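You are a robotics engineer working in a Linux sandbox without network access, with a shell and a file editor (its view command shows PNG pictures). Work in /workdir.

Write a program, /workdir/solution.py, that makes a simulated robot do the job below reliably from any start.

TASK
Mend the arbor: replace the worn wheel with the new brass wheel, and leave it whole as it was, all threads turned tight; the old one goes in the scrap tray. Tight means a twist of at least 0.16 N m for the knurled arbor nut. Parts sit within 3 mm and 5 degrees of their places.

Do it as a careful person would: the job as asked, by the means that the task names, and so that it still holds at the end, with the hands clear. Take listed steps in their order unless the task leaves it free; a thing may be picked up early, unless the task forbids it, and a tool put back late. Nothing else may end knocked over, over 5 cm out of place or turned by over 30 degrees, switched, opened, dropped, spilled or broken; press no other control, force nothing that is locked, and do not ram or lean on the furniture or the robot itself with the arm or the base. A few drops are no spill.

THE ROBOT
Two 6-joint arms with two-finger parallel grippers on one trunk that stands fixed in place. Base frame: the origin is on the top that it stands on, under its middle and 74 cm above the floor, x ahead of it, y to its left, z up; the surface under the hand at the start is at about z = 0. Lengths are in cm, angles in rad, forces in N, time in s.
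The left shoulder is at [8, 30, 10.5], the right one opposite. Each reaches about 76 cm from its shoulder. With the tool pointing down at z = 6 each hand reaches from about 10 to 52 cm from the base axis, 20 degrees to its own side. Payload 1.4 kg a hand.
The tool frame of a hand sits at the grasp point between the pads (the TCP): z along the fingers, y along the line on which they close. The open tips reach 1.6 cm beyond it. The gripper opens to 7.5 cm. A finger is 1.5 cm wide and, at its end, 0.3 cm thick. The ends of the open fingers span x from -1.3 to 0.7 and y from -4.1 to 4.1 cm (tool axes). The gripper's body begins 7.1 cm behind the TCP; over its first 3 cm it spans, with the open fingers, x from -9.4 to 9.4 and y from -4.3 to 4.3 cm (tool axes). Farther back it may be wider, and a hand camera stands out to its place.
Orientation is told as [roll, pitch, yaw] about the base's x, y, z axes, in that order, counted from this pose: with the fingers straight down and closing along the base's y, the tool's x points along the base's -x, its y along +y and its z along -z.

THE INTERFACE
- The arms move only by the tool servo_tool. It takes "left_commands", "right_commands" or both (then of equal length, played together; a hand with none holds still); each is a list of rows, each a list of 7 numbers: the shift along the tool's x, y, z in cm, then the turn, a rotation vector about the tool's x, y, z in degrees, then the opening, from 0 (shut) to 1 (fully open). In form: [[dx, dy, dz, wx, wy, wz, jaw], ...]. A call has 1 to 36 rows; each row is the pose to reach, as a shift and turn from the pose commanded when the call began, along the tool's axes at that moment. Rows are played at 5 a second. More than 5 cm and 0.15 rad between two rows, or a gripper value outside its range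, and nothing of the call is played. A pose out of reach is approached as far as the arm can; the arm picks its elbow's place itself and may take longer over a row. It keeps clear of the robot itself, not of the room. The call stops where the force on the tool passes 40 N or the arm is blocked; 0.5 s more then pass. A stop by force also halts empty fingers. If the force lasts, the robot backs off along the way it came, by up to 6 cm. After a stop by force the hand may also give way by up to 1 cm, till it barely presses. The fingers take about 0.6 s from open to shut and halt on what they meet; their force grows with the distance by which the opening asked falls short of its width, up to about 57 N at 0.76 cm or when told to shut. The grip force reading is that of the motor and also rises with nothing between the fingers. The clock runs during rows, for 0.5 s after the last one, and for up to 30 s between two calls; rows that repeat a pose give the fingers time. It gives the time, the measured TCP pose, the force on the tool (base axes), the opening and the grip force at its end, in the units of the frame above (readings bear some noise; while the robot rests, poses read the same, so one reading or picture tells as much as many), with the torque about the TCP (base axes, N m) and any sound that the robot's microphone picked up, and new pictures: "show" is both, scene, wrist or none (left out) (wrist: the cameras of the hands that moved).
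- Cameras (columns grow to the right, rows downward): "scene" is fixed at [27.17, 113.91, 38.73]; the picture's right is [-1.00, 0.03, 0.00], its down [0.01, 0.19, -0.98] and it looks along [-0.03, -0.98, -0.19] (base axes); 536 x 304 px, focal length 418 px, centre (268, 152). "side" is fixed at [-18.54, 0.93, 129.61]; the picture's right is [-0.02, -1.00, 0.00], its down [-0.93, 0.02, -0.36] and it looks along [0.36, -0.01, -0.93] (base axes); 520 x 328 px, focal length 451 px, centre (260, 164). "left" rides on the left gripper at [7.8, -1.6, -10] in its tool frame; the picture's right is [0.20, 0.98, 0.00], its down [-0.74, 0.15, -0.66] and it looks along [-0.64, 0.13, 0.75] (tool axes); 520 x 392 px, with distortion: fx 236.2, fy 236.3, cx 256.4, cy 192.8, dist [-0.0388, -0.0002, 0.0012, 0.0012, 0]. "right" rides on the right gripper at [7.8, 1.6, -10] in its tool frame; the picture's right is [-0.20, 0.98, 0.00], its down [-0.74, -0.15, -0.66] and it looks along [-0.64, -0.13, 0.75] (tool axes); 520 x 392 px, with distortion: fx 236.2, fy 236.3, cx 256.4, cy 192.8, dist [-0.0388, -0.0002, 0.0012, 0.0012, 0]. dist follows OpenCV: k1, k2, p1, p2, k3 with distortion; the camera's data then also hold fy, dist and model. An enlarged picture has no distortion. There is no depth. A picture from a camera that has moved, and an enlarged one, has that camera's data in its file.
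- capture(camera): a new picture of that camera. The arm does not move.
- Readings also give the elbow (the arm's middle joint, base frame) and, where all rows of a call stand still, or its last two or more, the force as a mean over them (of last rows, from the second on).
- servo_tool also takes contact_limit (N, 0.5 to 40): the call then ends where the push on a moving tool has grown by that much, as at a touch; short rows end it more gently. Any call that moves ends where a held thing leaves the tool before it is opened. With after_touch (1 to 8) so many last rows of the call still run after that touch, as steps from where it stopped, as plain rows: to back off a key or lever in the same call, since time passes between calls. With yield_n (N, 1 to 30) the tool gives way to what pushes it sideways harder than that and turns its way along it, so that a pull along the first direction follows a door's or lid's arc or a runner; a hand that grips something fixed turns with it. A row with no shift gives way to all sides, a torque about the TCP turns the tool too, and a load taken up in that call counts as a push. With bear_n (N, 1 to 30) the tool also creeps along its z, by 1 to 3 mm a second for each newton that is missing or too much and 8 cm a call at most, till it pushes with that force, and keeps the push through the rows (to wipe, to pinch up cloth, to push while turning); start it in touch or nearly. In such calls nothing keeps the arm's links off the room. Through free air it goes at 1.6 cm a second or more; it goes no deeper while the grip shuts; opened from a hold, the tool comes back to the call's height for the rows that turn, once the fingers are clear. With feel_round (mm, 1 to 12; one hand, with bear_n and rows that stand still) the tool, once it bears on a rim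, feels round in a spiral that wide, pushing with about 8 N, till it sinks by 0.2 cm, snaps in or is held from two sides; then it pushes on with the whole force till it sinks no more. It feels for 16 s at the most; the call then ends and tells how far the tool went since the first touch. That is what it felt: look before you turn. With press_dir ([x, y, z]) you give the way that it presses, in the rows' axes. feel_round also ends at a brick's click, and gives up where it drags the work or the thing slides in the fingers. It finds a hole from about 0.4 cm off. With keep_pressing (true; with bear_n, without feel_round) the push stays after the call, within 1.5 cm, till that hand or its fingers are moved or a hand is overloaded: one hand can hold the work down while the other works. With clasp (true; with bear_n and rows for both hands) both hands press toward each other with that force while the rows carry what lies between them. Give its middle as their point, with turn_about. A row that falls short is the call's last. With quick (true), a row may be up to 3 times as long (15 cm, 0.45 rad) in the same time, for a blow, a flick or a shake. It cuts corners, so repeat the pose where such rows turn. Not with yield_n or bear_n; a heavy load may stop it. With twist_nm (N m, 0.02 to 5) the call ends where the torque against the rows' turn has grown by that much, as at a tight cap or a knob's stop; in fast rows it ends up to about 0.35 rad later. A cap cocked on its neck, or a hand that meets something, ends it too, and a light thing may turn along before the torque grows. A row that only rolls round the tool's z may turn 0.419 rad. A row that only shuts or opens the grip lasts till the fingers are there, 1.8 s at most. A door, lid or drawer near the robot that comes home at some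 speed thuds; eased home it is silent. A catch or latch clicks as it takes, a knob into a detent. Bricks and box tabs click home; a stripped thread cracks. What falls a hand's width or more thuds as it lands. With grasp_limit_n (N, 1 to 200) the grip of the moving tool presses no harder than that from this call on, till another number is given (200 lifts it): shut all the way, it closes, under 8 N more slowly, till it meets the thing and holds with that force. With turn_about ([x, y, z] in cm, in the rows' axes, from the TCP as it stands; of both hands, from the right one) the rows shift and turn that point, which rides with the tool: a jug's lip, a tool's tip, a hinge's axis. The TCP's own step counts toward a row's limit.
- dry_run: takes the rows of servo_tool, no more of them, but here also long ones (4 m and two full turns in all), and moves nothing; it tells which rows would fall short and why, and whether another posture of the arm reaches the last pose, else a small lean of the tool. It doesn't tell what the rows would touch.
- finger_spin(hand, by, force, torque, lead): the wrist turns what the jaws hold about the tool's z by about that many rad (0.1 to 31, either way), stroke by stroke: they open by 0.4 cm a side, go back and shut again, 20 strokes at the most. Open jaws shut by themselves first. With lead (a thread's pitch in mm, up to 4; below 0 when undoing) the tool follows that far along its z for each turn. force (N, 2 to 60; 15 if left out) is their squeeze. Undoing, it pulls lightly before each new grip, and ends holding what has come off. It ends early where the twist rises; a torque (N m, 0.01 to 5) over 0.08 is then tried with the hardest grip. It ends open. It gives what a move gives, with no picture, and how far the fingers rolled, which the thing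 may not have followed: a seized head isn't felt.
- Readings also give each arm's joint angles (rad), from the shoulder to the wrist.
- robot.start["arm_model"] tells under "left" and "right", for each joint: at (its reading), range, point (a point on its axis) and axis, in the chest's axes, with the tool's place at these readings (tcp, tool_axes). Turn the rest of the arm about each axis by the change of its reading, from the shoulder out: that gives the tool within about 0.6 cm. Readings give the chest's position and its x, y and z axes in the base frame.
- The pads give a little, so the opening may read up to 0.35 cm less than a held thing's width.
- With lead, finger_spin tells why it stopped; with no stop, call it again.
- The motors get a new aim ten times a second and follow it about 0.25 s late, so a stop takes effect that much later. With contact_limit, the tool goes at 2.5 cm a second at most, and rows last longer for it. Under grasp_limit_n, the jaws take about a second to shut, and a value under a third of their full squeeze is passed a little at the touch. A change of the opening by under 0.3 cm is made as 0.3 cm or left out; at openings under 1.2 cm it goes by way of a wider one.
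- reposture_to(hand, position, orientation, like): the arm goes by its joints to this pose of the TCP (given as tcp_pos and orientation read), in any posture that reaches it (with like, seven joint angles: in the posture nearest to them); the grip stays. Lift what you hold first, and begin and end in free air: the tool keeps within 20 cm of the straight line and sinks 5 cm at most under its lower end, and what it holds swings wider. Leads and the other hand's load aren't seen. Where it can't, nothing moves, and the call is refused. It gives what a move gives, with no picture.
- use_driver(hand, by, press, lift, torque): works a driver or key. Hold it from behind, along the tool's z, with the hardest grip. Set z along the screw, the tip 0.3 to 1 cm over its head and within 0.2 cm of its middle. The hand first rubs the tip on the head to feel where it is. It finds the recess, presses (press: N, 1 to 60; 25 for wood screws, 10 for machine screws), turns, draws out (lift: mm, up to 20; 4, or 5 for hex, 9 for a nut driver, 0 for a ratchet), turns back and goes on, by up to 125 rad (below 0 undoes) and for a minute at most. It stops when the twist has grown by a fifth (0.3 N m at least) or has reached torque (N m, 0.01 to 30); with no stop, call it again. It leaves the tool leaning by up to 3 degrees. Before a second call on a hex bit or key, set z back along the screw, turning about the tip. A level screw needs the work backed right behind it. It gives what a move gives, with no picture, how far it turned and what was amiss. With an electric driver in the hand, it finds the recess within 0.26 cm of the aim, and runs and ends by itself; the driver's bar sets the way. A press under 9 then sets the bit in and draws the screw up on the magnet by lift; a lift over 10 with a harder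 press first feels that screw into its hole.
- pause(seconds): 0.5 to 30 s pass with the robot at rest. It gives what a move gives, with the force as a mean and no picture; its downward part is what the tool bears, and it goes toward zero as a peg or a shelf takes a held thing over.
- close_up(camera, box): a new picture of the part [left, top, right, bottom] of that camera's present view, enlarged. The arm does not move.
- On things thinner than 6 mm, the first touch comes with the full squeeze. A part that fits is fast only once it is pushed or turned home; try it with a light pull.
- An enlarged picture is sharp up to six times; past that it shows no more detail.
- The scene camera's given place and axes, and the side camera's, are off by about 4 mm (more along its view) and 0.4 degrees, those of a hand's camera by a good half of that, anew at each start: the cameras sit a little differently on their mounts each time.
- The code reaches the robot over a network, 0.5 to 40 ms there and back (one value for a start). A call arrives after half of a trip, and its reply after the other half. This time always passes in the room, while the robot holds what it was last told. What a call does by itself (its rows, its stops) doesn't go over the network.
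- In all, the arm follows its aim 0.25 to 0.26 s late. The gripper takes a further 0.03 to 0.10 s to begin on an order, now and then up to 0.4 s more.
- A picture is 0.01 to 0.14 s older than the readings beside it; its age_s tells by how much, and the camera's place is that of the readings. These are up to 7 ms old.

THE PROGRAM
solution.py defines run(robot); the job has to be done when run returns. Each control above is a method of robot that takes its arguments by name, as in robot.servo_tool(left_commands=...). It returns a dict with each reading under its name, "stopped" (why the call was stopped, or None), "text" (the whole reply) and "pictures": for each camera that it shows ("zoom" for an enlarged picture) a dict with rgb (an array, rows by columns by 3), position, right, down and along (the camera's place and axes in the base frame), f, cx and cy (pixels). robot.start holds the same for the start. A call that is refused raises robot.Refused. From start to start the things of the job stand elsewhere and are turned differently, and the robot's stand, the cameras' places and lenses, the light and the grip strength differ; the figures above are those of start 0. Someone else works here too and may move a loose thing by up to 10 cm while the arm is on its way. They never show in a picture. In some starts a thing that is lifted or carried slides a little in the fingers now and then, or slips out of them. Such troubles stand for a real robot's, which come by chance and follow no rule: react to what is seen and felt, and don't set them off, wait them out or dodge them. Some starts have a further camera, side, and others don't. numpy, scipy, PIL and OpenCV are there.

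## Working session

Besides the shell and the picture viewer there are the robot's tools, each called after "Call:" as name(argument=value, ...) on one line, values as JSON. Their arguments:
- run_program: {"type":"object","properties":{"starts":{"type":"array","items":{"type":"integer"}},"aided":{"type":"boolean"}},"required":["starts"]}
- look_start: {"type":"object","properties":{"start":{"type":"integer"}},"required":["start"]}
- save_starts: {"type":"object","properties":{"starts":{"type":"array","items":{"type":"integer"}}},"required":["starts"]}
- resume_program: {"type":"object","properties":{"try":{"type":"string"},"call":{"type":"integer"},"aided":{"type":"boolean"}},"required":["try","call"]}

Start 0 reads:
time_s: 0.0
left_tcp_pos: [39.78, 29.32, 11.73]
left_orientation: [-0.012, 0.004, 0.002]
left_wrist_force: [-0.4, 0.3, -0.8]
left_ft_torque: [0.0, 0.0, -0.02]
left_grip_width: 7.52
left_gripper_force: 0.1
left_joint angles: [0.012, 0.433, 0.0, 1.328, 1.382, 1.559, 0.014]
left_elbow: [19.09, 29.8, 34.5]
right_tcp_pos: [39.69, -29.34, 12.44]
right_orientation: [0.011, 0.014, -0.002]
right_wrist_force: [0.0, 0.0, 1.3]
right_ft_torque: [0.02, 0.01, 0.01]
right_grip_width: 7.52
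right_gripper_force: 0.1
right_joint angles: [0.012, 0.442, 0.0, 1.288, 1.424, 1.56, 0.014]
right_elbow: [19.3, -29.8, 34.39]
chest position: [0.0, -0.0, 10.49]
chest axes: [[1.0, 0.0, 0.0], [0.0, 1.0, 0.0], [0.0, 0.0, 1.0]]
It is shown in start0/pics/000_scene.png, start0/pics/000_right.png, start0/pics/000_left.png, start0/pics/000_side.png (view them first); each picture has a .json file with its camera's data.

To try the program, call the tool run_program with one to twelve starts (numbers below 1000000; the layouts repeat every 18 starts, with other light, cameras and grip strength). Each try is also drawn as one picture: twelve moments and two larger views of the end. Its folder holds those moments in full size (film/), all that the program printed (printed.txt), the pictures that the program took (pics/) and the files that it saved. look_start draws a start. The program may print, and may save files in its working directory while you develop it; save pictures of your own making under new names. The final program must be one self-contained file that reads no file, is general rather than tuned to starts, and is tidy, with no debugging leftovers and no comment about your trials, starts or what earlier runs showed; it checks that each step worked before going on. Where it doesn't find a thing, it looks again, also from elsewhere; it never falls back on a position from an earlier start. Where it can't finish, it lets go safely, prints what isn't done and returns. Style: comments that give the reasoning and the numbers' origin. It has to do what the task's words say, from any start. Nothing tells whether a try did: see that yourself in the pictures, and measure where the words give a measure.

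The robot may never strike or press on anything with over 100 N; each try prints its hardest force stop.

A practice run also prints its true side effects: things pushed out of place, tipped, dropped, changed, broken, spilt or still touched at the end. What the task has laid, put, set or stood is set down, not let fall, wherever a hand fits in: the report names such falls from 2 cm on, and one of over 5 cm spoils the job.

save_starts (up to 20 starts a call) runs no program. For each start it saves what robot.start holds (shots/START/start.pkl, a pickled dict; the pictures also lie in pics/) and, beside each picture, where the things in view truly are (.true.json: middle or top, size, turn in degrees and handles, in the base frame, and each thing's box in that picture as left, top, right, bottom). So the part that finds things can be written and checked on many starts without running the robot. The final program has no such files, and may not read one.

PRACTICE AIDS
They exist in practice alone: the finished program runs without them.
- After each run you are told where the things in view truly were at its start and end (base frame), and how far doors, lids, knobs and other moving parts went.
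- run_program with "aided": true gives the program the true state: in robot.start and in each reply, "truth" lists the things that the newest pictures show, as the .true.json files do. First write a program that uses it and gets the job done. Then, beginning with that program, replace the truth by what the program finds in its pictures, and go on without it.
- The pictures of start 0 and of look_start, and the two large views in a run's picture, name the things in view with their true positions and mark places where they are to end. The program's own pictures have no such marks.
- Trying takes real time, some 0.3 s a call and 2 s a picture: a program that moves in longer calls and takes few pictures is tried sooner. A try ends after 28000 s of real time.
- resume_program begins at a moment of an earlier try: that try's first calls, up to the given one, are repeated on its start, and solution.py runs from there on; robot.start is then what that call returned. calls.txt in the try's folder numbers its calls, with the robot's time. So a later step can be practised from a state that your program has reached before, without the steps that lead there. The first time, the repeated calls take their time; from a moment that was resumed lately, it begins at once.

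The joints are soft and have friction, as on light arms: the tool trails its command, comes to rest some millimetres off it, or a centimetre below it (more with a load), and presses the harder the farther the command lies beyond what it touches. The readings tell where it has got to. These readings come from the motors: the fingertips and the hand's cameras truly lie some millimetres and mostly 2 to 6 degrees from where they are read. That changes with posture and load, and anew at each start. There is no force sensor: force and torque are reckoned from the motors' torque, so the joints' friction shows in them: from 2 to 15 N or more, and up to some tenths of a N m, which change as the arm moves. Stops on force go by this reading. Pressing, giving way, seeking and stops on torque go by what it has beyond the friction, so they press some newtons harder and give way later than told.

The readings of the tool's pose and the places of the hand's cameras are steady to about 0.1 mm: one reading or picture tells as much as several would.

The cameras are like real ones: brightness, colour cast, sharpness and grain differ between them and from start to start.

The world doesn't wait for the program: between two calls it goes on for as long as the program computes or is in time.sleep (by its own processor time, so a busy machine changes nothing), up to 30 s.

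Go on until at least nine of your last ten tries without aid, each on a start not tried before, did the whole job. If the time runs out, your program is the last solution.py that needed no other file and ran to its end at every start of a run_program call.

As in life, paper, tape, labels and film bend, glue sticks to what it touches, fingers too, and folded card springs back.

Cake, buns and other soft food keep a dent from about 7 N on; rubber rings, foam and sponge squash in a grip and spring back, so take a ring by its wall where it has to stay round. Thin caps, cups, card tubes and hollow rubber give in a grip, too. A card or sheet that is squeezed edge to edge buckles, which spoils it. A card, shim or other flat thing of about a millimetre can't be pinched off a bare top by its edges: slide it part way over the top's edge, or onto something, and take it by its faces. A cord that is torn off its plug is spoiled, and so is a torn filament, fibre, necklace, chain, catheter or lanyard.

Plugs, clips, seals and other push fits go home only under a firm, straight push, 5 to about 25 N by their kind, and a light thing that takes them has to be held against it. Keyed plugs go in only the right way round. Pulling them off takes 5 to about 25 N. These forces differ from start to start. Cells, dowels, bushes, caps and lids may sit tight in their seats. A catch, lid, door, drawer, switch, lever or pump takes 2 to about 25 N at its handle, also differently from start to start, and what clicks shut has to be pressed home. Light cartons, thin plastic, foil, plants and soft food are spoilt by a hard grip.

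```bash
cd /workdir; ls -laR . | head -50; cat start0/pics/*.json; nproc; free -g
```

```text
.:
total 16
drwxr-xr-x  4 agent agent 4096 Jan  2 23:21 .
drwxr-xr-x 22 root  root  4096 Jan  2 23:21 ..
drwxr-xr-x  2 agent agent 4096 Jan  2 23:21 pics
drwxr-xr-x  3 agent agent 4096 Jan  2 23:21 start0

./pics:
total 8
drwxr-xr-x 2 agent agent 4096 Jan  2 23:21 .
drwxr-xr-x 4 agent agent 4096 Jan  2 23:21 ..

./start0:
total 12
drwxr-xr-x 3 agent agent 4096 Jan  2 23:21 .
drwxr-xr-x 4 agent agent 4096 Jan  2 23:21 ..
drwxr-xr-x 2 agent agent 4096 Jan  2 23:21 pics

./start0/pics:
total 1032
drwxr-xr-x 2 agent agent   4096 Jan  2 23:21 .
drwxr-xr-x 3 agent agent   4096 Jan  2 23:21 ..
-rw-r--r-- 1 agent agent    273 Jan  1  1970 000_left.json
-rw-r--r-- 1 agent agent 250456 Jan  1  1970 000_left.png
-rw-r--r-- 1 agent agent    276 Jan  1  1970 000_right.json
-rw-r--r-- 1 agent agent 235459 Jan  1  1970 000_right.png
-rw-r--r-- 1 agent agent    196 Jan  1  1970 000_scene.json
-rw-r--r-- 1 agent agent 249161 Jan  1  1970 000_scene.png
-rw-r--r-- 1 agent agent    197 Jan  1  1970 000_side.json
-rw-r--r-- 1 agent agent 290503 Jan  1  1970 000_side.png
{"position": [31.99, 27.9, 21.72], "right": [-0.2059, 0.9785, -0.0115], "down": [0.7395, 0.1634, 0.653], "along": [0.6408, 0.1259, -0.7573], "f": 236.2, "cx": 256.4, "cy": 192.8, "fy": 236.3, "dist": [-0.0388, -0.0002, 0.0012, 0.0012, 0], "model": "radial", "age_s": 0.035}{"position": [31.94, -27.84, 22.54], "right": [0.2034, 0.9791, 0.0078], "down": [0.7466, -0.1602, 0.6457], "along": [0.6334, -0.1256, -0.7636], "f": 236.2, "cx": 256.4, "cy": 192.8, "fy": 236.3, "dist": [-0.0388, -0.0002, 0.0012, 0.0012, 0], "model": "radial", "age_s": 0.041}{"position": [27.17, 113.91, 38.73], "right": [-0.9994, 0.0344, 0.0], "down": [0.0066, 0.1923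, -0.9813], "along": [-0.0338, -0.9807, -0.1924], "f": 417.6, "cx": 268.0, "cy": 152.0, "age_s": 0.121}{"position": [-18.54, 0.93, 129.61], "right": [-0.0161, -0.9999, 0.0], "down": [-0.9337, 0.0151, -0.3578], "along": [0.3578, -0.0058, -0.9338], "f": 450.6, "cx": 260.0, "cy": 164.0, "age_s": 0.059}2
               total        used        free      shared  buff/cache   available
Mem:               3           0           3           0           0           3
Swap:              0           0           0
```

View /workdir/start0/pics/000_scene.png

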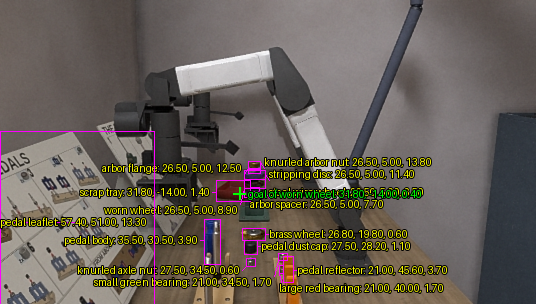

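View /workdir/start0/pics/000_right.png

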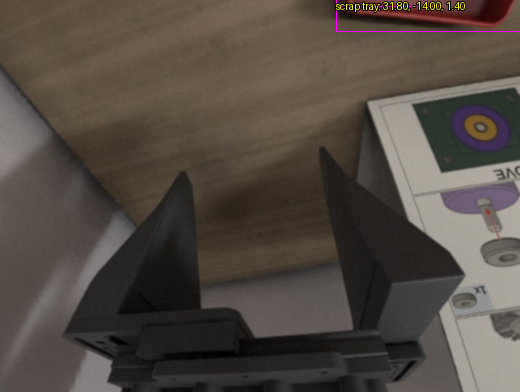

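View /workdir/start0/pics/000_left.png

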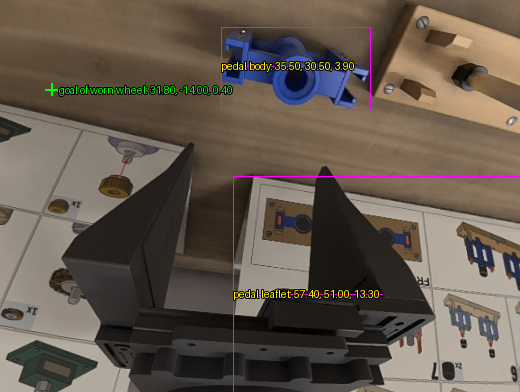

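View /workdir/start0/pics/000_side.png

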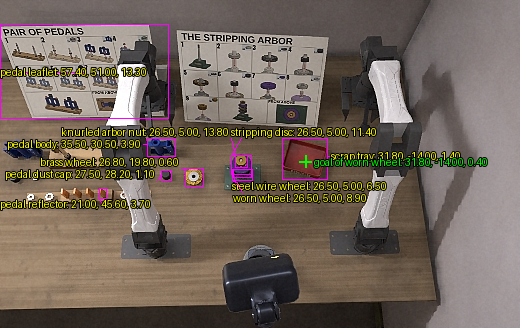

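Call:
save_starts(starts=[0,1,2,3,4,5,6,7,8,9,10,11,12,13,14,15,16,17])

```text
shots/0: start.pkl, pics/000_scene.true.json, pics/000_right.true.json, pics/000_left.true.json, pics/000_side.true.json
shots/1: start.pkl, pics/000_scene.true.json, pics/000_right.true.json, pics/000_left.true.json, pics/000_side.true.json
start 2: the simulator could not run this start; take another
shots/3: start.pkl, pics/000_scene.true.json, pics/000_right.true.json, pics/000_left.true.json, pics/000_side.true.json
shots/4: start.pkl, pics/000_scene.true.json, pics/000_right.true.json, pics/000_left.true.json, pics/000_side.true.json
shots/5: start.pkl, pics/000_scene.true.json, pics/000_right.true.json, pics/000_left.true.json, pics/000_side.true.json
shots/6: start.pkl, pics/000_scene.true.json, pics/000_right.true.json, pics/000_left.true.json, pics/000_side.true.json
shots/7: start.pkl, pics/000_scene.true.json, pics/000_right.true.json, pics/000_left.true.json, pics/000_side.true.json
shots/8: start.pkl, pics/000_scene.true.json, pics/000_right.true.json, pics/000_left.true.json, pics/000_side.true.json
shots/9: start.pkl, pics/000_scene.true.json, pics/000_right.true.json, pics/000_left.true.json, pics/000_side.true.json
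shots/10: start.pkl, pics/000_scene.true.json, pics/000_right.true.json, pics/000_left.true.json, pics/000_side.true.json
shots/11: start.pkl, pics/000_scene.true.json, pics/000_right.true.json, pics/000_left.true.json, pics/000_side.true.json
shots/12: start.pkl, pics/000_scene.true.json, pics/000_right.true.json, pics/000_left.true.json, pics/000_side.true.json
shots/13: start.pkl, pics/000_scene.true.json, pics/000_right.true.json, pics/000_left.true.json, pics/000_side.true.json
shots/14: start.pkl, pics/000_scene.true.json, pics/000_right.true.json, pics/000_left.true.json, pics/000_side.true.json
shots/15: start.pkl, pics/000_scene.true.json, pics/000_right.true.json, pics/000_left.true.json, pics/000_side.true.json
shots/16: start.pkl, pics/000_scene.true.json, pics/000_right.true.json, pics/000_left.true.json, pics/000_side.true.json
shots/17: start.pkl, pics/000_scene.true.json, pics/000_right.true.json, pics/000_left.true.json, pics/000_side.true.json
```

```bash
cd /workdir; ls shots/0/pics; cat shots/0/pics/000_side.true.json; echo; cat shots/0/pics/000_scene.true.json; echo; python3 -c "
import pickle
d=pickle.load(open('shots/0/start.pkl','rb'))
for k,v in d.items():
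    if k!='pictures': print(k,v)
for k,v in d['pictures'].items():
    print(k,{a:(b if a!='rgb' else b.shape) for a,b in v.items()})
"; python3 -c "import cv2,scipy,numpy,sys;print(cv2.__version__,scipy.__version__,numpy.__version__,sys.version)"; pip list 2>/dev/null
```

```text
000_left.json
000_left.png
000_left.true.json
000_right.json
000_right.png
000_right.true.json
000_scene.json
000_scene.png
000_scene.true.json
000_side.json
000_side.png
000_side.true.json
{"time_s": 0.0, "things": [{"name": "steel wire wheel", "centre": [26.5, 5.0, 6.5], "size": [5.6, 5.6, 1.2], "yaw": -90.0, "tilt": 0, "foot_top_z": [5.9, 7.1], "box": [232, 169, 252, 180]}, {"name": "arbor spacer", "centre": [26.5, 5.0, 7.7], "size": [2.4, 2.4, 1.2], "yaw": -90.0, "tilt": 0, "foot_top_z": [7.1, 8.3]}, {"name": "brass wheel", "centre": [26.8, 19.8, 0.6], "size": [5.6, 5.6, 1.2], "yaw": 10.0, "tilt": 0, "foot_top_z": [0.0, 1.2], "box": [185, 168, 203, 186]}, {"name": "stripping disc", "centre": [26.5, 5.0, 11.4], "size": [5.6, 5.6, 1.3], "yaw": -90.0, "tilt": 0, "foot_top_z": [10.7, 12.0], "box": [231, 155, 251, 174]}, {"name": "arbor flange", "centre": [26.5, 5.0, 12.5], "size": [3.2, 3.2, 0.9], "yaw": -90.0, "tilt": 0, "foot_top_z": [12.0, 12.9]}, {"name": "knurled arbor nut", "centre": [26.5, 5.0, 13.8], "size": [3.2, 3.2, 1.7], "yaw": -90.0, "tilt": 0, "foot_top_z": [13.0, 14.7], "box": [235, 155, 247, 167]}, {"name": "worn wheel", "centre": [26.5, 5.0, 8.9], "size": [5.6, 5.6, 1.2], "yaw": -90.0, "tilt": 0, "foot_top_z": [8.3, 9.5], "box": [233, 169, 251, 177]}, {"name": "scrap", "top": [31.8, -14.0, 0.4], "size": [11.4, 9.4], "yaw": -107.0}, {"name": "pedal body", "centre": [35.5, 30.5, 3.9], "size": [8.7, 3.0, 7.8], "yaw": -90.0, "tilt": 0, "foot_top_z": [0.0, 7.8], "box": [147, 138, 175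, 156]}, {"name": "pedal dust cap", "centre": [27.5, 28.2, 1.1], "size": [2.7, 2.7, 2.1], "yaw": -90.0, "tilt": 0, "foot_top_z": [0.0, 2.1], "box": [161, 170, 171, 180]}, {"name": "knurled axle nut", "centre": [27.5, 34.5, 0.6], "size": [1.8, 1.8, 1.1], "yaw": -90.0, "tilt": 0, "foot_top_z": [0.0, 1.1]}, {"name": "scrap tray", "centre": [31.8, -14.0, 1.4], "size": [12.0, 10.0, 2.8], "yaw": -107.0, "tilt": 0, "foot_top_z": [0.0, 2.8], "box": [282, 138, 327, 179]}, {"name": "small green bearing", "centre": [21.0, 34.5, 1.7], "size": [1.9, 1.9, 0.7], "yaw": -90.0, "tilt": 0, "foot_top_z": [1.3, 2.0]}, {"name": "large red bearing", "centre": [21.0, 40.0, 1.7], "size": [2.2, 2.2, 0.8], "yaw": -90.0, "tilt": 0, "foot_top_z": [1.3, 2.1]}, {"name": "pedal reflector", "centre": [21.0, 45.6, 3.7], "size": [0.7, 1.6, 6.4], "yaw": -90.0, "tilt": 0, "foot_top_z": [0.5, 6.9], "box": [99, 188, 106, 198]}, {"name": "pedal leaflet", "centre": [57.4, 51.0, 13.3], "size": [42.0, 19.3, 26.5], "yaw": -90.0, "tilt": 0, "foot_top_z": [0.0, 26.5], "box": [0, 24, 168, 118]}]}
{"time_s": 0.0, "things": [{"name": "steel wire wheel", "centre": [26.5, 5.0, 6.5], "size": [5.6, 5.6, 1.2], "yaw": -90.0, "tilt": 0, "foot_top_z": [5.9, 7.1], "box": [244, 188, 265, 197]}, {"name": "arbor spacer", "centre": [26.5, 5.0, 7.7], "size": [2.4, 2.4, 1.2], "yaw": -90.0, "tilt": 0, "foot_top_z": [7.1, 8.3], "box": [250, 187, 259, 191]}, {"name": "brass wheel", "centre": [26.8, 19.8, 0.6], "size": [5.6, 5.6, 1.2], "yaw": 10.0, "tilt": 0, "foot_top_z": [0.0, 1.2], "box": [242, 228, 265, 240]}, {"name": "stripping disc", "centre": [26.5, 5.0, 11.4], "size": [5.6, 5.6, 1.3], "yaw": -90.0, "tilt": 0, "foot_top_z": [10.7, 12.0], "box": [244, 170, 265, 179]}, {"name": "arbor flange", "centre": [26.5, 5.0, 12.5], "size":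 [3.2, 3.2, 0.9], "yaw": -90.0, "tilt": 0, "foot_top_z": [12.0, 12.9], "box": [248, 168, 260, 173]}, {"name": "knurled arbor nut", "centre": [26.5, 5.0, 13.8], "size": [3.2, 3.2, 1.7], "yaw": -90.0, "tilt": 0, "foot_top_z": [13.0, 14.7], "box": [248, 161, 260, 169]}, {"name": "worn wheel", "centre": [26.5, 5.0, 8.9], "size": [5.6, 5.6, 1.2], "yaw": -90.0, "tilt": 0, "foot_top_z": [8.3, 9.5], "box": [244, 179, 265, 188]}, {"name": "scrap", "top": [31.8, -14.0, 0.4], "size": [11.4, 9.4], "yaw": -107.0}, {"name": "pedal body", "centre": [35.5, 30.5, 3.9], "size": [8.7, 3.0, 7.8], "yaw": -90.0, "tilt": 0, "foot_top_z": [0.0, 7.8], "box": [204, 219, 220, 264]}, {"name": "pedal dust cap", "centre": [27.5, 28.2, 1.1], "size": [2.7, 2.7, 2.1], "yaw": -90.0, "tilt": 0, "foot_top_z": [0.0, 2.1], "box": [244, 240, 257, 254]}, {"name": "knurled axle nut", "centre": [27.5, 34.5, 0.6], "size": [1.8, 1.8, 1.1], "yaw": -90.0, "tilt": 0, "foot_top_z": [0.0, 1.1], "box": [246, 258, 255, 266]}, {"name": "scrap tray", "centre": [31.8, -14.0, 1.4], "size": [12.0, 10.0, 2.8], "yaw": -107.0, "tilt": 0, "foot_top_z": [0.0, 2.8], "box": [216, 180, 250, 201]}, {"name": "small green bearing", "centre": [21.0, 34.5, 1.7], "size": [1.9, 1.9, 0.7], "yaw": -90.0, "tilt": 0, "foot_top_z": [1.3, 2.0], "box": [278, 253, 287, 260]}, {"name": "large red bearing", "centre": [21.0, 40.0, 1.7], "size": [2.2, 2.2, 0.8], "yaw": -90.0, "tilt": 0, "foot_top_z": [1.3, 2.1], "box": [279, 265, 283, 273]}, {"name": "pedal reflector", "centre": [21.0, 45.6, 3.7], "size": [0.7, 1.6, 6.4], "yaw": -90.0, "tilt": 0, "foot_top_z": [0.5, 6.9], "box": [283, 256, 293, 282]}, {"name": "pedal leaflet", "centre": [57.4, 51.0, 13.3], "size": [42.0, 19.3, 26.5], "yaw": -90.0, "tilt": 0, "foot_top_z": [0.0, 26.5], "box": [0, 131, 154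, 304]}]}
stopped None
text time_s: 0.0
left_tcp_pos: [39.78, 29.32, 11.73]
left_orientation: [-0.012, 0.004, 0.002]
left_wrist_force: [-0.4, 0.3, -0.8]
left_ft_torque: [0.0, 0.0, -0.02]
left_grip_width: 7.52
left_gripper_force: 0.1
left_joint angles: [0.012, 0.433, 0.0, 1.328, 1.382, 1.559, 0.014]
left_elbow: [19.09, 29.8, 34.5]
right_tcp_pos: [39.69, -29.34, 12.44]
right_orientation: [0.011, 0.014, -0.002]
right_wrist_force: [0.0, 0.0, 1.3]
right_ft_torque: [0.02, 0.01, 0.01]
right_grip_width: 7.52
right_gripper_force: 0.1
right_joint angles: [0.012, 0.442, 0.0, 1.288, 1.424, 1.56, 0.014]
right_elbow: [19.3, -29.8, 34.39]
chest position: [0.0, -0.0, 10.49]
chest axes: [[1.0, 0.0, 0.0], [0.0, 1.0, 0.0], [0.0, 0.0, 1.0]]
time_s 0.0
left_tcp_pos [39.78, 29.32, 11.73]
left_orientation [-0.012, 0.004, 0.002]
left_wrist_force [-0.4, 0.3, -0.8]
left_ft_torque [0.0, 0.0, -0.02]
left_grip_width 7.52
left_gripper_force 0.1
left_joint angles [0.012, 0.433, 0.0, 1.328, 1.382, 1.559, 0.014]
left_elbow [19.09, 29.8, 34.5]
right_tcp_pos [39.69, -29.34, 12.44]
right_orientation [0.011, 0.014, -0.002]
right_wrist_force [0.0, 0.0, 1.3]
right_ft_torque [0.02, 0.01, 0.01]
right_grip_width 7.52
right_gripper_force 0.1
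right_joint angles [0.012, 0.442, 0.0, 1.288, 1.424, 1.56, 0.014]
right_elbow [19.3, -29.8, 34.39]
chest position [0.0, -0.0, 10.49]
chest axes [[1.0, 0.0, 0.0], [0.0, 1.0, 0.0], [0.0, 0.0, 1.0]]
arm_model {'left': {'at': [0.01222, 0.43232, 0.00017, 1.32872, 1.38317, 1.55806, 0.01414], 'range': [[-2.58309, 3.01942], [-1.53589, 2.05949], [0.0, 0.0], [0.03491, 3.05433], [-1.53589, 1.53589], [0.03491, 3.10669], [-2.05949, 2.05949]], 'point': [[6.0, 30.0, -4.09], [8.0, 29.97, 0.0], [8.0, 29.97, 0.0], [19.06, 29.84, 23.97], [44.25, 29.53, 25.23], [48.18, 29.49, 17.82], [44.22, 29.49, 14.3]], 'axis': [[0.0, 0.0, -1.0], [0.0121, 0.9999, 0.0], [0.0, 0.0, 0.0], [0.0121, 0.9999, 0.0], [0.0121, 0.9999, 0.0], [0.9999, -0.0121, -0.0026], [0.0028, 0.0128, 0.9999]], 'slides': [False, False, False, False, False, False, False], 'tcp': [39.79, 29.31, 1.22], 'tool_axes': [[-1.0, -0.002, 0.0028], [-0.0021, 0.9999, -0.0128], [-0.0028, -0.0128, -0.9999]]}, 'right': {'at': [0.01239, 0.44157, 0.0, 1.28858, 1.42454, 1.5605, 0.01379], 'range': [[-2.58309, 3.01942], [-1.53589, 2.05949], [0.0, 0.0], [0.03491, 3.05433], [-1.53589, 1.53589], [0.03491, 3.10669], [-2.05949, 2.05949]], 'point': [[6.0, -30.0, -4.09], [8.0, -29.97, 0.0], [8.0, -29.97, 0.0], [19.28, -29.83, 23.87], [44.42, -29.52, 25.91], [48.27, -29.48, 18.46], [44.28, -29.49, 14.98]], 'axis': [[0.0, 0.0, 1.0], [-0.0124, 0.9999, 0.0], [0.0, 0.0, 0.0], [-0.0124, 0.9999, 0.0], [-0.0124, 0.9999, 0.0], [-0.9998, -0.0124, 0.013], [-0.0131, 0.0101, -0.9999]], 'slides': [False, False, False, False, False, False, False], 'tcp': [39.71, -29.35, 1.94], 'tool_axes': [[-0.9999, 0.0014, 0.0131], [0.0015, 0.9999, 0.0101], [-0.0131, 0.0101, -0.9999]]}}
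scene {'position': array([ 27.17, 113.91,  38.73]), 'right': array([-0.9994,  0.0344,  0.    ]), 'down': array([ 0.0066,  0.1923, -0.9813]), 'along': array([-0.0338, -0.9807, -0.1924]), 'f': 417.6, 'cx': 268.0, 'cy': 152.0, 'age_s': 0.121, 'rgb': (304, 536, 3)}
right {'position': array([ 31.94, -27.84,  22.54]), 'right': array([0.2034, 0.9791, 0.0078]), 'down': array([ 0.7466, -0.1602,  0.6457]), 'along': array([ 0.6334, -0.1256, -0.7636]), 'f': 236.2, 'cx': 256.4, 'cy': 192.8, 'fy': 236.3, 'dist': array([-0.0388, -0.0002,  0.0012,  0.0012,  0.    ]), 'model': 'radial', 'age_s': 0.041, 'rgb': (392, 520, 3)}
left {'position': array([31.99, 27.9 , 21.72]), 'right': array([-0.2059,  0.9785, -0.0115]), 'down': array([0.7395, 0.1634, 0.653 ]), 'along': array([ 0.6408,  0.1259, -0.7573]), 'f': 236.2, 'cx': 256.4, 'cy': 192.8, 'fy': 236.3, 'dist': array([-0.0388, -0.0002,  0.0012,  0.0012,  0.    ]), 'model': 'radial', 'age_s': 0.035, 'rgb': (392, 520, 3)}
side {'position': array([-18.54,   0.93, 129.61]), 'right': array([-0.0161, -0.9999,  0.    ]), 'down': array([-0.9337,  0.0151, -0.3578]), 'along': array([ 0.3578, -0.0058, -0.9338]), 'f': 450.6, 'cx': 260.0, 'cy': 164.0, 'age_s': 0.059, 'rgb': (328, 520, 3)}
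4.12.0 1.16.1 2.3.5 3.13.15 (main, Aug  5 2026, 12:25:43) [GCC 15.3.0]
```

```bash
cd /workdir; cat > tools_list.py <<'E'
import json,glob,sys,pickle,os
for s in sorted(int(x) for x in os.listdir('shots')):
    if len(sys.argv)>1 and str(s) not in sys.argv[1:]: continue
    T={}
    for f in glob.glob(f'shots/{s}/pics/*.true.json'):
        for t in json.load(open(f))['things']:
            T[(t['name'],tuple(t.get('centre',t.get('top'))))]=t
    d=pickle.load(open(f'shots/{s}/start.pkl','rb'))
    print('== start',s,'L',d['left_tcp_pos'],'R',d['right_tcp_pos'],'chest',d['chest position'])
    for c in d['pictures']:
        if c in('scene','side'):
            p=d['pictures'][c];print('  cam',c,p['position'],p['along'],p['f'],p['rgb'].shape)
    for k,t in sorted(T.items(),key=lambda x:(x[0][1][0],x[0][1][1],x[0][1][2])):
        print('   ',t['name'],k[1],t['size'],t.get('yaw'),t.get('foot_top_z'))
E
python3 tools_list.py 0 1 3 4 5 6 7
```

```text
== start 0 L [39.78, 29.32, 11.73] R [39.69, -29.34, 12.44] chest [0.0, -0.0, 10.49]
  cam scene [ 27.17 113.91  38.73] [-0.0338 -0.9807 -0.1924] 417.6 (304, 536, 3)
  cam side [-18.54   0.93 129.61] [ 0.3578 -0.0058 -0.9338] 450.6 (328, 520, 3)
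    small green bearing (21.0, 34.5, 1.7) [1.9, 1.9, 0.7] -90.0 [1.3, 2.0]
    large red bearing (21.0, 40.0, 1.7) [2.2, 2.2, 0.8] -90.0 [1.3, 2.1]
    pedal reflector (21.0, 45.6, 3.7) [0.7, 1.6, 6.4] -90.0 [0.5, 6.9]
    steel wire wheel (26.5, 5.0, 6.5) [5.6, 5.6, 1.2] -90.0 [5.9, 7.1]
    arbor spacer (26.5, 5.0, 7.7) [2.4, 2.4, 1.2] -90.0 [7.1, 8.3]
    worn wheel (26.5, 5.0, 8.9) [5.6, 5.6, 1.2] -90.0 [8.3, 9.5]
    stripping disc (26.5, 5.0, 11.4) [5.6, 5.6, 1.3] -90.0 [10.7, 12.0]
    arbor flange (26.5, 5.0, 12.5) [3.2, 3.2, 0.9] -90.0 [12.0, 12.9]
    knurled arbor nut (26.5, 5.0, 13.8) [3.2, 3.2, 1.7] -90.0 [13.0, 14.7]
    brass wheel (26.8, 19.8, 0.6) [5.6, 5.6, 1.2] 10.0 [0.0, 1.2]
    pedal dust cap (27.5, 28.2, 1.1) [2.7, 2.7, 2.1] -90.0 [0.0, 2.1]
    knurled axle nut (27.5, 34.5, 0.6) [1.8, 1.8, 1.1] -90.0 [0.0, 1.1]
    scrap (31.8, -14.0, 0.4) [11.4, 9.4] -107.0 None
    scrap tray (31.8, -14.0, 1.4) [12.0, 10.0, 2.8] -107.0 [0.0, 2.8]
    pedal body (35.5, 30.5, 3.9) [8.7, 3.0, 7.8] -90.0 [0.0, 7.8]
    pedal leaflet (57.4, 51.0, 13.3) [42.0, 19.3, 26.5] -90.0 [0.0, 26.5]
== start 1 L [39.71, 29.35, 11.69] R [39.84, -29.45, 12.45] chest [0.01, -0.02, 10.51]
  cam scene [-16.21  36.63  82.82] [ 0.4564 -0.4465 -0.7696] 417.6 (304, 536, 3)
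  cam side [-35.5   91.36  63.04] [ 0.5217 -0.763  -0.3815] 450.6 (328, 520, 3)
    small green bearing (21.0, 34.5, 1.7) [1.9, 1.9, 0.7] -90.0 [1.3, 2.0]
    large red bearing (21.0, 40.0, 1.7) [2.2, 2.2, 0.8] -90.0 [1.3, 2.1]
    pedal reflector (21.0, 45.6, 3.7) [0.7, 1.6, 6.4] -90.0 [0.5, 6.9]
    pedal reflector (21.0, 49.2, 3.7) [0.7, 1.6, 6.4] -90.0 [0.5, 6.9]
    scrap (24.9, -9.5, 0.4) [11.4, 9.4] -86.0 None
    scrap tray (24.9, -9.5, 1.4) [12.0, 10.0, 2.8] -86.0 [0.0, 2.8]
    steel wire wheel (26.5, 5.0, 6.5) [5.6, 5.6, 1.2] -90.0 [5.9, 7.1]
    worn wheel (26.5, 5.0, 8.9) [5.6, 5.6, 1.2] -90.0 [8.3, 9.5]
    stripping disc (26.5, 5.0, 11.4) [5.6, 5.6, 1.3] -90.0 [10.7, 12.0]
    arbor flange (26.5, 5.0, 12.5) [3.2, 3.2, 0.9] -90.0 [12.0, 12.9]
    knurled arbor nut (26.5, 5.0, 13.8) [3.2, 3.2, 1.7] -90.0 [13.0, 14.7]
    brass wheel (26.5, 19.4, 0.6) [5.6, 5.6, 1.2] -34.0 [0.0, 1.2]
    pedal dust cap (27.5, 28.2, 1.1) [2.7, 2.7, 2.1] -90.0 [0.0, 2.1]
    knurled axle nut (27.5, 34.5, 0.6) [1.8, 1.8, 1.1] -90.0 [0.0, 1.1]
    pedal body (35.5, 30.5, 3.9) [8.7, 3.0, 7.8] -90.0 [0.0, 7.8]
    pedal leaflet (57.4, 51.0, 13.3) [42.0, 19.3, 26.5] -90.0 [0.0, 26.5]
== start 3 L [39.64, 29.34, 11.72] R [39.66, -29.3, 12.44] chest [0.01, 0.0, 10.5]
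  cam scene [-24.64  65.95 102.56] [ 0.4489 -0.5382 -0.7133] 417.6 (304, 536, 3)
  cam side [41.28 73.71 50.9 ] [-0.232  -0.9133 -0.3348] 450.6 (328, 520, 3)
    brass wheel (10.9, 1.5, 0.6) [5.6, 5.6, 1.2] 103.0 [0.0, 1.2]
    small green bearing (26.0, 34.5, 1.7) [1.9, 1.9, 0.7] -90.0 [1.3, 2.0]
    large red bearing (26.0, 40.0, 1.7) [2.2, 2.2, 0.8] -90.0 [1.3, 2.1]
    pedal reflector (26.0, 45.6, 3.7) [0.7, 1.6, 6.4] -90.0 [0.5, 6.9]
    pedal reflector (26.0, 49.2, 3.7) [0.7, 1.6, 6.4] -90.0 [0.5, 6.9]
    pedal parts board (26.0, 51.0, 1.2) [37.0, 3.6, 2.4] -90.0 [0.0, 2.4]
    steel wire wheel (31.5, 5.0, 6.5) [5.6, 5.6, 1.2] -90.0 [5.9, 7.1]
    worn wheel (31.5, 5.0, 8.9) [5.6, 5.6, 1.2] -90.0 [8.3, 9.5]
    stripping disc (31.5, 5.0, 11.4) [5.6, 5.6, 1.3] -90.0 [10.7, 12.0]
    arbor flange (31.5, 5.0, 12.5) [3.2, 3.2, 0.9] -90.0 [12.0, 12.9]
    knurled arbor nut (31.5, 5.0, 13.8) [3.2, 3.2, 1.7] -90.0 [13.0, 14.7]
    pedal dust cap (32.5, 28.2, 1.1) [2.7, 2.7, 2.1] -90.0 [0.0, 2.1]
    knurled axle nut (32.5, 34.5, 0.6) [1.8, 1.8, 1.1] -90.0 [0.0, 1.1]
    scrap (35.1, -16.5, 0.4) [11.4, 9.4] -67.0 None
    scrap tray (35.1, -16.5, 1.4) [12.0, 10.0, 2.8] -67.0 [0.0, 2.8]
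    pedal body (40.5, 30.5, 3.9) [8.7, 3.0, 7.8] -90.0 [0.0, 7.8]
== start 4 L [39.67, 29.34, 11.7] R [39.72, -29.4, 12.44] chest [0.01, 0.01, 10.49]
  cam scene [-18.78 -30.9   85.91] [ 0.4878  0.4451 -0.751 ] 417.6 (304, 536, 3)
  cam side [-12.48 103.74  62.45] [ 0.3145 -0.8695 -0.3808] 450.6 (328, 520, 3)
    scrap (20.7, -6.7, 0.4) [11.4, 9.4] -59.0 None
    scrap tray (20.7, -6.7, 1.4) [12.0, 10.0, 2.8] -59.0 [0.0, 2.8]
    brass wheel (24.6, 17.9, 0.6) [5.6, 5.6, 1.2] -31.0 [0.0, 1.2]
    small green bearing (26.0, 39.5, 1.7) [1.9, 1.9, 0.7] -90.0 [1.3, 2.0]
    large red bearing (26.0, 45.0, 1.7) [2.2, 2.2, 0.8] -90.0 [1.3, 2.1]
    pedal reflector (26.0, 50.6, 3.7) [0.7, 1.6, 6.4] -90.0 [0.5, 6.9]
    pedal parts board (26.0, 56.0, 1.2) [37.0, 3.6, 2.4] -90.0 [0.0, 2.4]
    steel wire wheel (31.5, 10.0, 6.5) [5.6, 5.6, 1.2] -90.0 [5.9, 7.1]
    worn wheel (31.5, 10.0, 8.9) [5.6, 5.6, 1.2] -90.0 [8.3, 9.5]
    stripping disc (31.5, 10.0, 11.4) [5.6, 5.6, 1.3] -90.0 [10.7, 12.0]
    arbor flange (31.5, 10.0, 12.5) [3.2, 3.2, 0.9] -90.0 [12.0, 12.9]
    knurled arbor nut (31.5, 10.0, 13.8) [3.2, 3.2, 1.7] -90.0 [13.0, 14.7]
    pedal dust cap (32.5, 33.2, 1.1) [2.7, 2.7, 2.1] -90.0 [0.0, 2.1]
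    knurled axle nut (32.5, 39.5, 0.6) [1.8, 1.8, 1.1] -90.0 [0.0, 1.1]
    pedal body (40.5, 35.5, 3.9) [8.7, 3.0, 7.8] -90.0 [0.0, 7.8]
    arbor leaflet (51.8, 2.6, 13.3) [42.0, 19.3, 26.5] -107.0 [0.0, 26.5]
== start 5 L [39.81, 29.33, 12.38] R [39.97, -29.41, 12.71] chest [0.01, 0.0, 10.5]
  cam scene [-16.42 -36.68  78.72] [ 0.5162  0.4959 -0.6983] 417.6 (304, 536, 3)
  cam side [ 10.01 111.7   48.53] [ 0.1882 -0.9482 -0.2561] 450.6 (328, 520, 3)
    small green bearing (26.0, 34.5, 1.7) [1.9, 1.9, 0.7] -90.0 [1.3, 2.0]
    large red bearing (26.0, 40.0, 1.7) [2.2, 2.2, 0.8] -90.0 [1.3, 2.1]
    pedal reflector (26.0, 45.6, 3.7) [0.7, 1.6, 6.4] -90.0 [0.5, 6.9]
    pedal reflector (26.0, 49.2, 3.7) [0.7, 1.6, 6.4] -90.0 [0.5, 6.9]
    pedal parts board (26.0, 51.0, 1.2) [37.0, 3.6, 2.4] -90.0 [0.0, 2.4]
    brass wheel (30.8, 18.0, 0.6) [5.6, 5.6, 1.2] -129.0 [0.0, 1.2]
    steel wire wheel (31.5, 5.0, 6.5) [5.6, 5.6, 1.2] -90.0 [5.9, 7.1]
    worn wheel (31.5, 5.0, 8.9) [5.6, 5.6, 1.2] -90.0 [8.3, 9.5]
    stripping disc (31.5, 5.0, 11.4) [5.6, 5.6, 1.3] -90.0 [10.7, 12.0]
    arbor flange (31.5, 5.0, 12.5) [3.2, 3.2, 0.9] -90.0 [12.0, 12.9]
    knurled arbor nut (31.5, 5.0, 13.8) [3.2, 3.2, 1.7] -90.0 [13.0, 14.7]
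    scrap (32.4, -15.1, 0.4) [11.4, 9.4] -116.0 None
    scrap tray (32.4, -15.1, 1.4) [12.0, 10.0, 2.8] -116.0 [0.0, 2.8]
    pedal dust cap (32.5, 28.2, 1.1) [2.7, 2.7, 2.1] -90.0 [0.0, 2.1]
    knurled axle nut (32.5, 34.5, 0.6) [1.8, 1.8, 1.1] -90.0 [0.0, 1.1]
    pedal body (40.5, 30.5, 3.9) [8.7, 3.0, 7.8] -90.0 [0.0, 7.8]
== start 6 L [39.76, 29.3, 11.16] R [39.81, -29.31, 12.76] chest [0.0, -0.02, 10.51]
  cam scene [  8.24 109.79  43.99] [ 0.171  -0.956  -0.2383] 417.6 (304, 536, 3)
  cam side [-17.24 254.8   72.69] [ 0.1737 -0.9644 -0.1992] 450.6 (328, 520, 3)
    brass wheel (21.3, 13.3, 0.6) [5.6, 5.6, 1.2] 124.0 [0.0, 1.2]
    small green bearing (26.0, 34.5, 1.7) [1.9, 1.9, 0.7] -90.0 [1.3, 2.0]
    large red bearing (26.0, 40.0, 1.7) [2.2, 2.2, 0.8] -90.0 [1.3, 2.1]
    pedal reflector (26.0, 45.6, 3.7) [0.7, 1.6, 6.4] -90.0 [0.5, 6.9]
    pedal reflector (26.0, 49.2, 3.7) [0.7, 1.6, 6.4] -90.0 [0.5, 6.9]
    steel wire wheel (31.5, 5.0, 6.5) [5.6, 5.6, 1.2] -90.0 [5.9, 7.1]
    arbor spacer (31.5, 5.0, 7.7) [2.4, 2.4, 1.2] -90.0 [7.1, 8.3]
    worn wheel (31.5, 5.0, 8.9) [5.6, 5.6, 1.2] -90.0 [8.3, 9.5]
    stripping disc (31.5, 5.0, 11.4) [5.6, 5.6, 1.3] -90.0 [10.7, 12.0]
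    arbor flange (31.5, 5.0, 12.5) [3.2, 3.2, 0.9] -90.0 [12.0, 12.9]
    knurled arbor nut (31.5, 5.0, 13.8) [3.2, 3.2, 1.7] -90.0 [13.0, 14.7]
    pedal dust cap (32.5, 28.2, 1.1) [2.7, 2.7, 2.1] -90.0 [0.0, 2.1]
    knurled axle nut (32.5, 34.5, 0.6) [1.8, 1.8, 1.1] -90.0 [0.0, 1.1]
    scrap (33.5, -16.2, 0.4) [11.4, 9.4] -90.0 None
    scrap tray (33.5, -16.2, 1.4) [12.0, 10.0, 2.8] -90.0 [0.0, 2.8]
    pedal body (40.5, 30.5, 3.9) [8.7, 3.0, 7.8] -90.0 [0.0, 7.8]
== start 7 L [39.74, 29.4, 11.68] R [39.76, -29.36, 12.43] chest [0.01, -0.01, 10.5]
  cam scene [-54.    63.3  146.26] [ 0.4513 -0.3931 -0.8011] 417.6 (304, 536, 3)
  cam side [-34.    55.98  51.06] [ 0.7386 -0.5472 -0.3937] 397.9 (328, 520, 3)
    scrap (21.9, -6.5, 0.4) [11.4, 9.4] -89.0 None
    scrap tray (21.9, -6.5, 1.4) [12.0, 10.0, 2.8] -89.0 [0.0, 2.8]
    brass wheel (22.9, 29.0, 0.6) [5.6, 5.6, 1.2] -26.0 [0.0, 1.2]
    small green bearing (26.0, 39.5, 1.7) [1.9, 1.9, 0.7] -90.0 [1.3, 2.0]
    large red bearing (26.0, 45.0, 1.7) [2.2, 2.2, 0.8] -90.0 [1.3, 2.1]
    pedal reflector (26.0, 50.6, 3.7) [0.7, 1.6, 6.4] -90.0 [0.5, 6.9]
    pedal reflector (26.0, 54.2, 3.7) [0.7, 1.6, 6.4] -90.0 [0.5, 6.9]
    steel wire wheel (31.5, 10.0, 6.5) [5.6, 5.6, 1.2] -90.0 [5.9, 7.1]
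    worn wheel (31.5, 10.0, 8.9) [5.6, 5.6, 1.2] -90.0 [8.3, 9.5]
    stripping disc (31.5, 10.0, 11.4) [5.6, 5.6, 1.3] -90.0 [10.7, 12.0]
    arbor flange (31.5, 10.0, 12.5) [3.2, 3.2, 0.9] -90.0 [12.0, 12.9]
    knurled arbor nut (31.5, 10.0, 13.8) [3.2, 3.2, 1.7] -90.0 [13.0, 14.7]
    pedal dust cap (32.5, 33.2, 1.1) [2.7, 2.7, 2.1] -90.0 [0.0, 2.1]
    knurled axle nut (32.5, 39.5, 0.6) [1.8, 1.8, 1.1] -90.0 [0.0, 1.1]
    pedal body (40.5, 35.5, 3.9) [8.7, 3.0, 7.8] -90.0 [0.0, 7.8]
    arbor leaflet (51.0, -2.9, 13.3) [42.0, 19.3, 26.5] -77.0 [0.0, 26.5]
```

```bash
cd /workdir; mkdir -p view; python3 -c "
import pickle,cv2,numpy as np,os
S=sorted(int(x) for x in os.listdir('shots'))
for cam in ['side','scene']:
  ims=[]
  for s in S:
    d=pickle.load(open(f'shots/{s}/start.pkl','rb'))
    im=d['pictures'][cam]['rgb'][...,::-1].copy() if cam in d['pictures'] else np.zeros((328,520,3),np.uint8)
    im=cv2.resize(im,(520,320)); cv2.putText(im,str(s),(5,25),0,0.8,(0,255,255),2); ims.append(im)
  while len(ims)%3: ims.append(ims[0]*0)
  M=np.vstack([np.hstack(ims[i:i+3]) for i in range(0,len(ims),3)])
  cv2.imwrite(f'view/{cam}_a.png',M[:960]);cv2.imwrite(f'view/{cam}_b.png',M[960:])
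"
```

```text
(no output)
```

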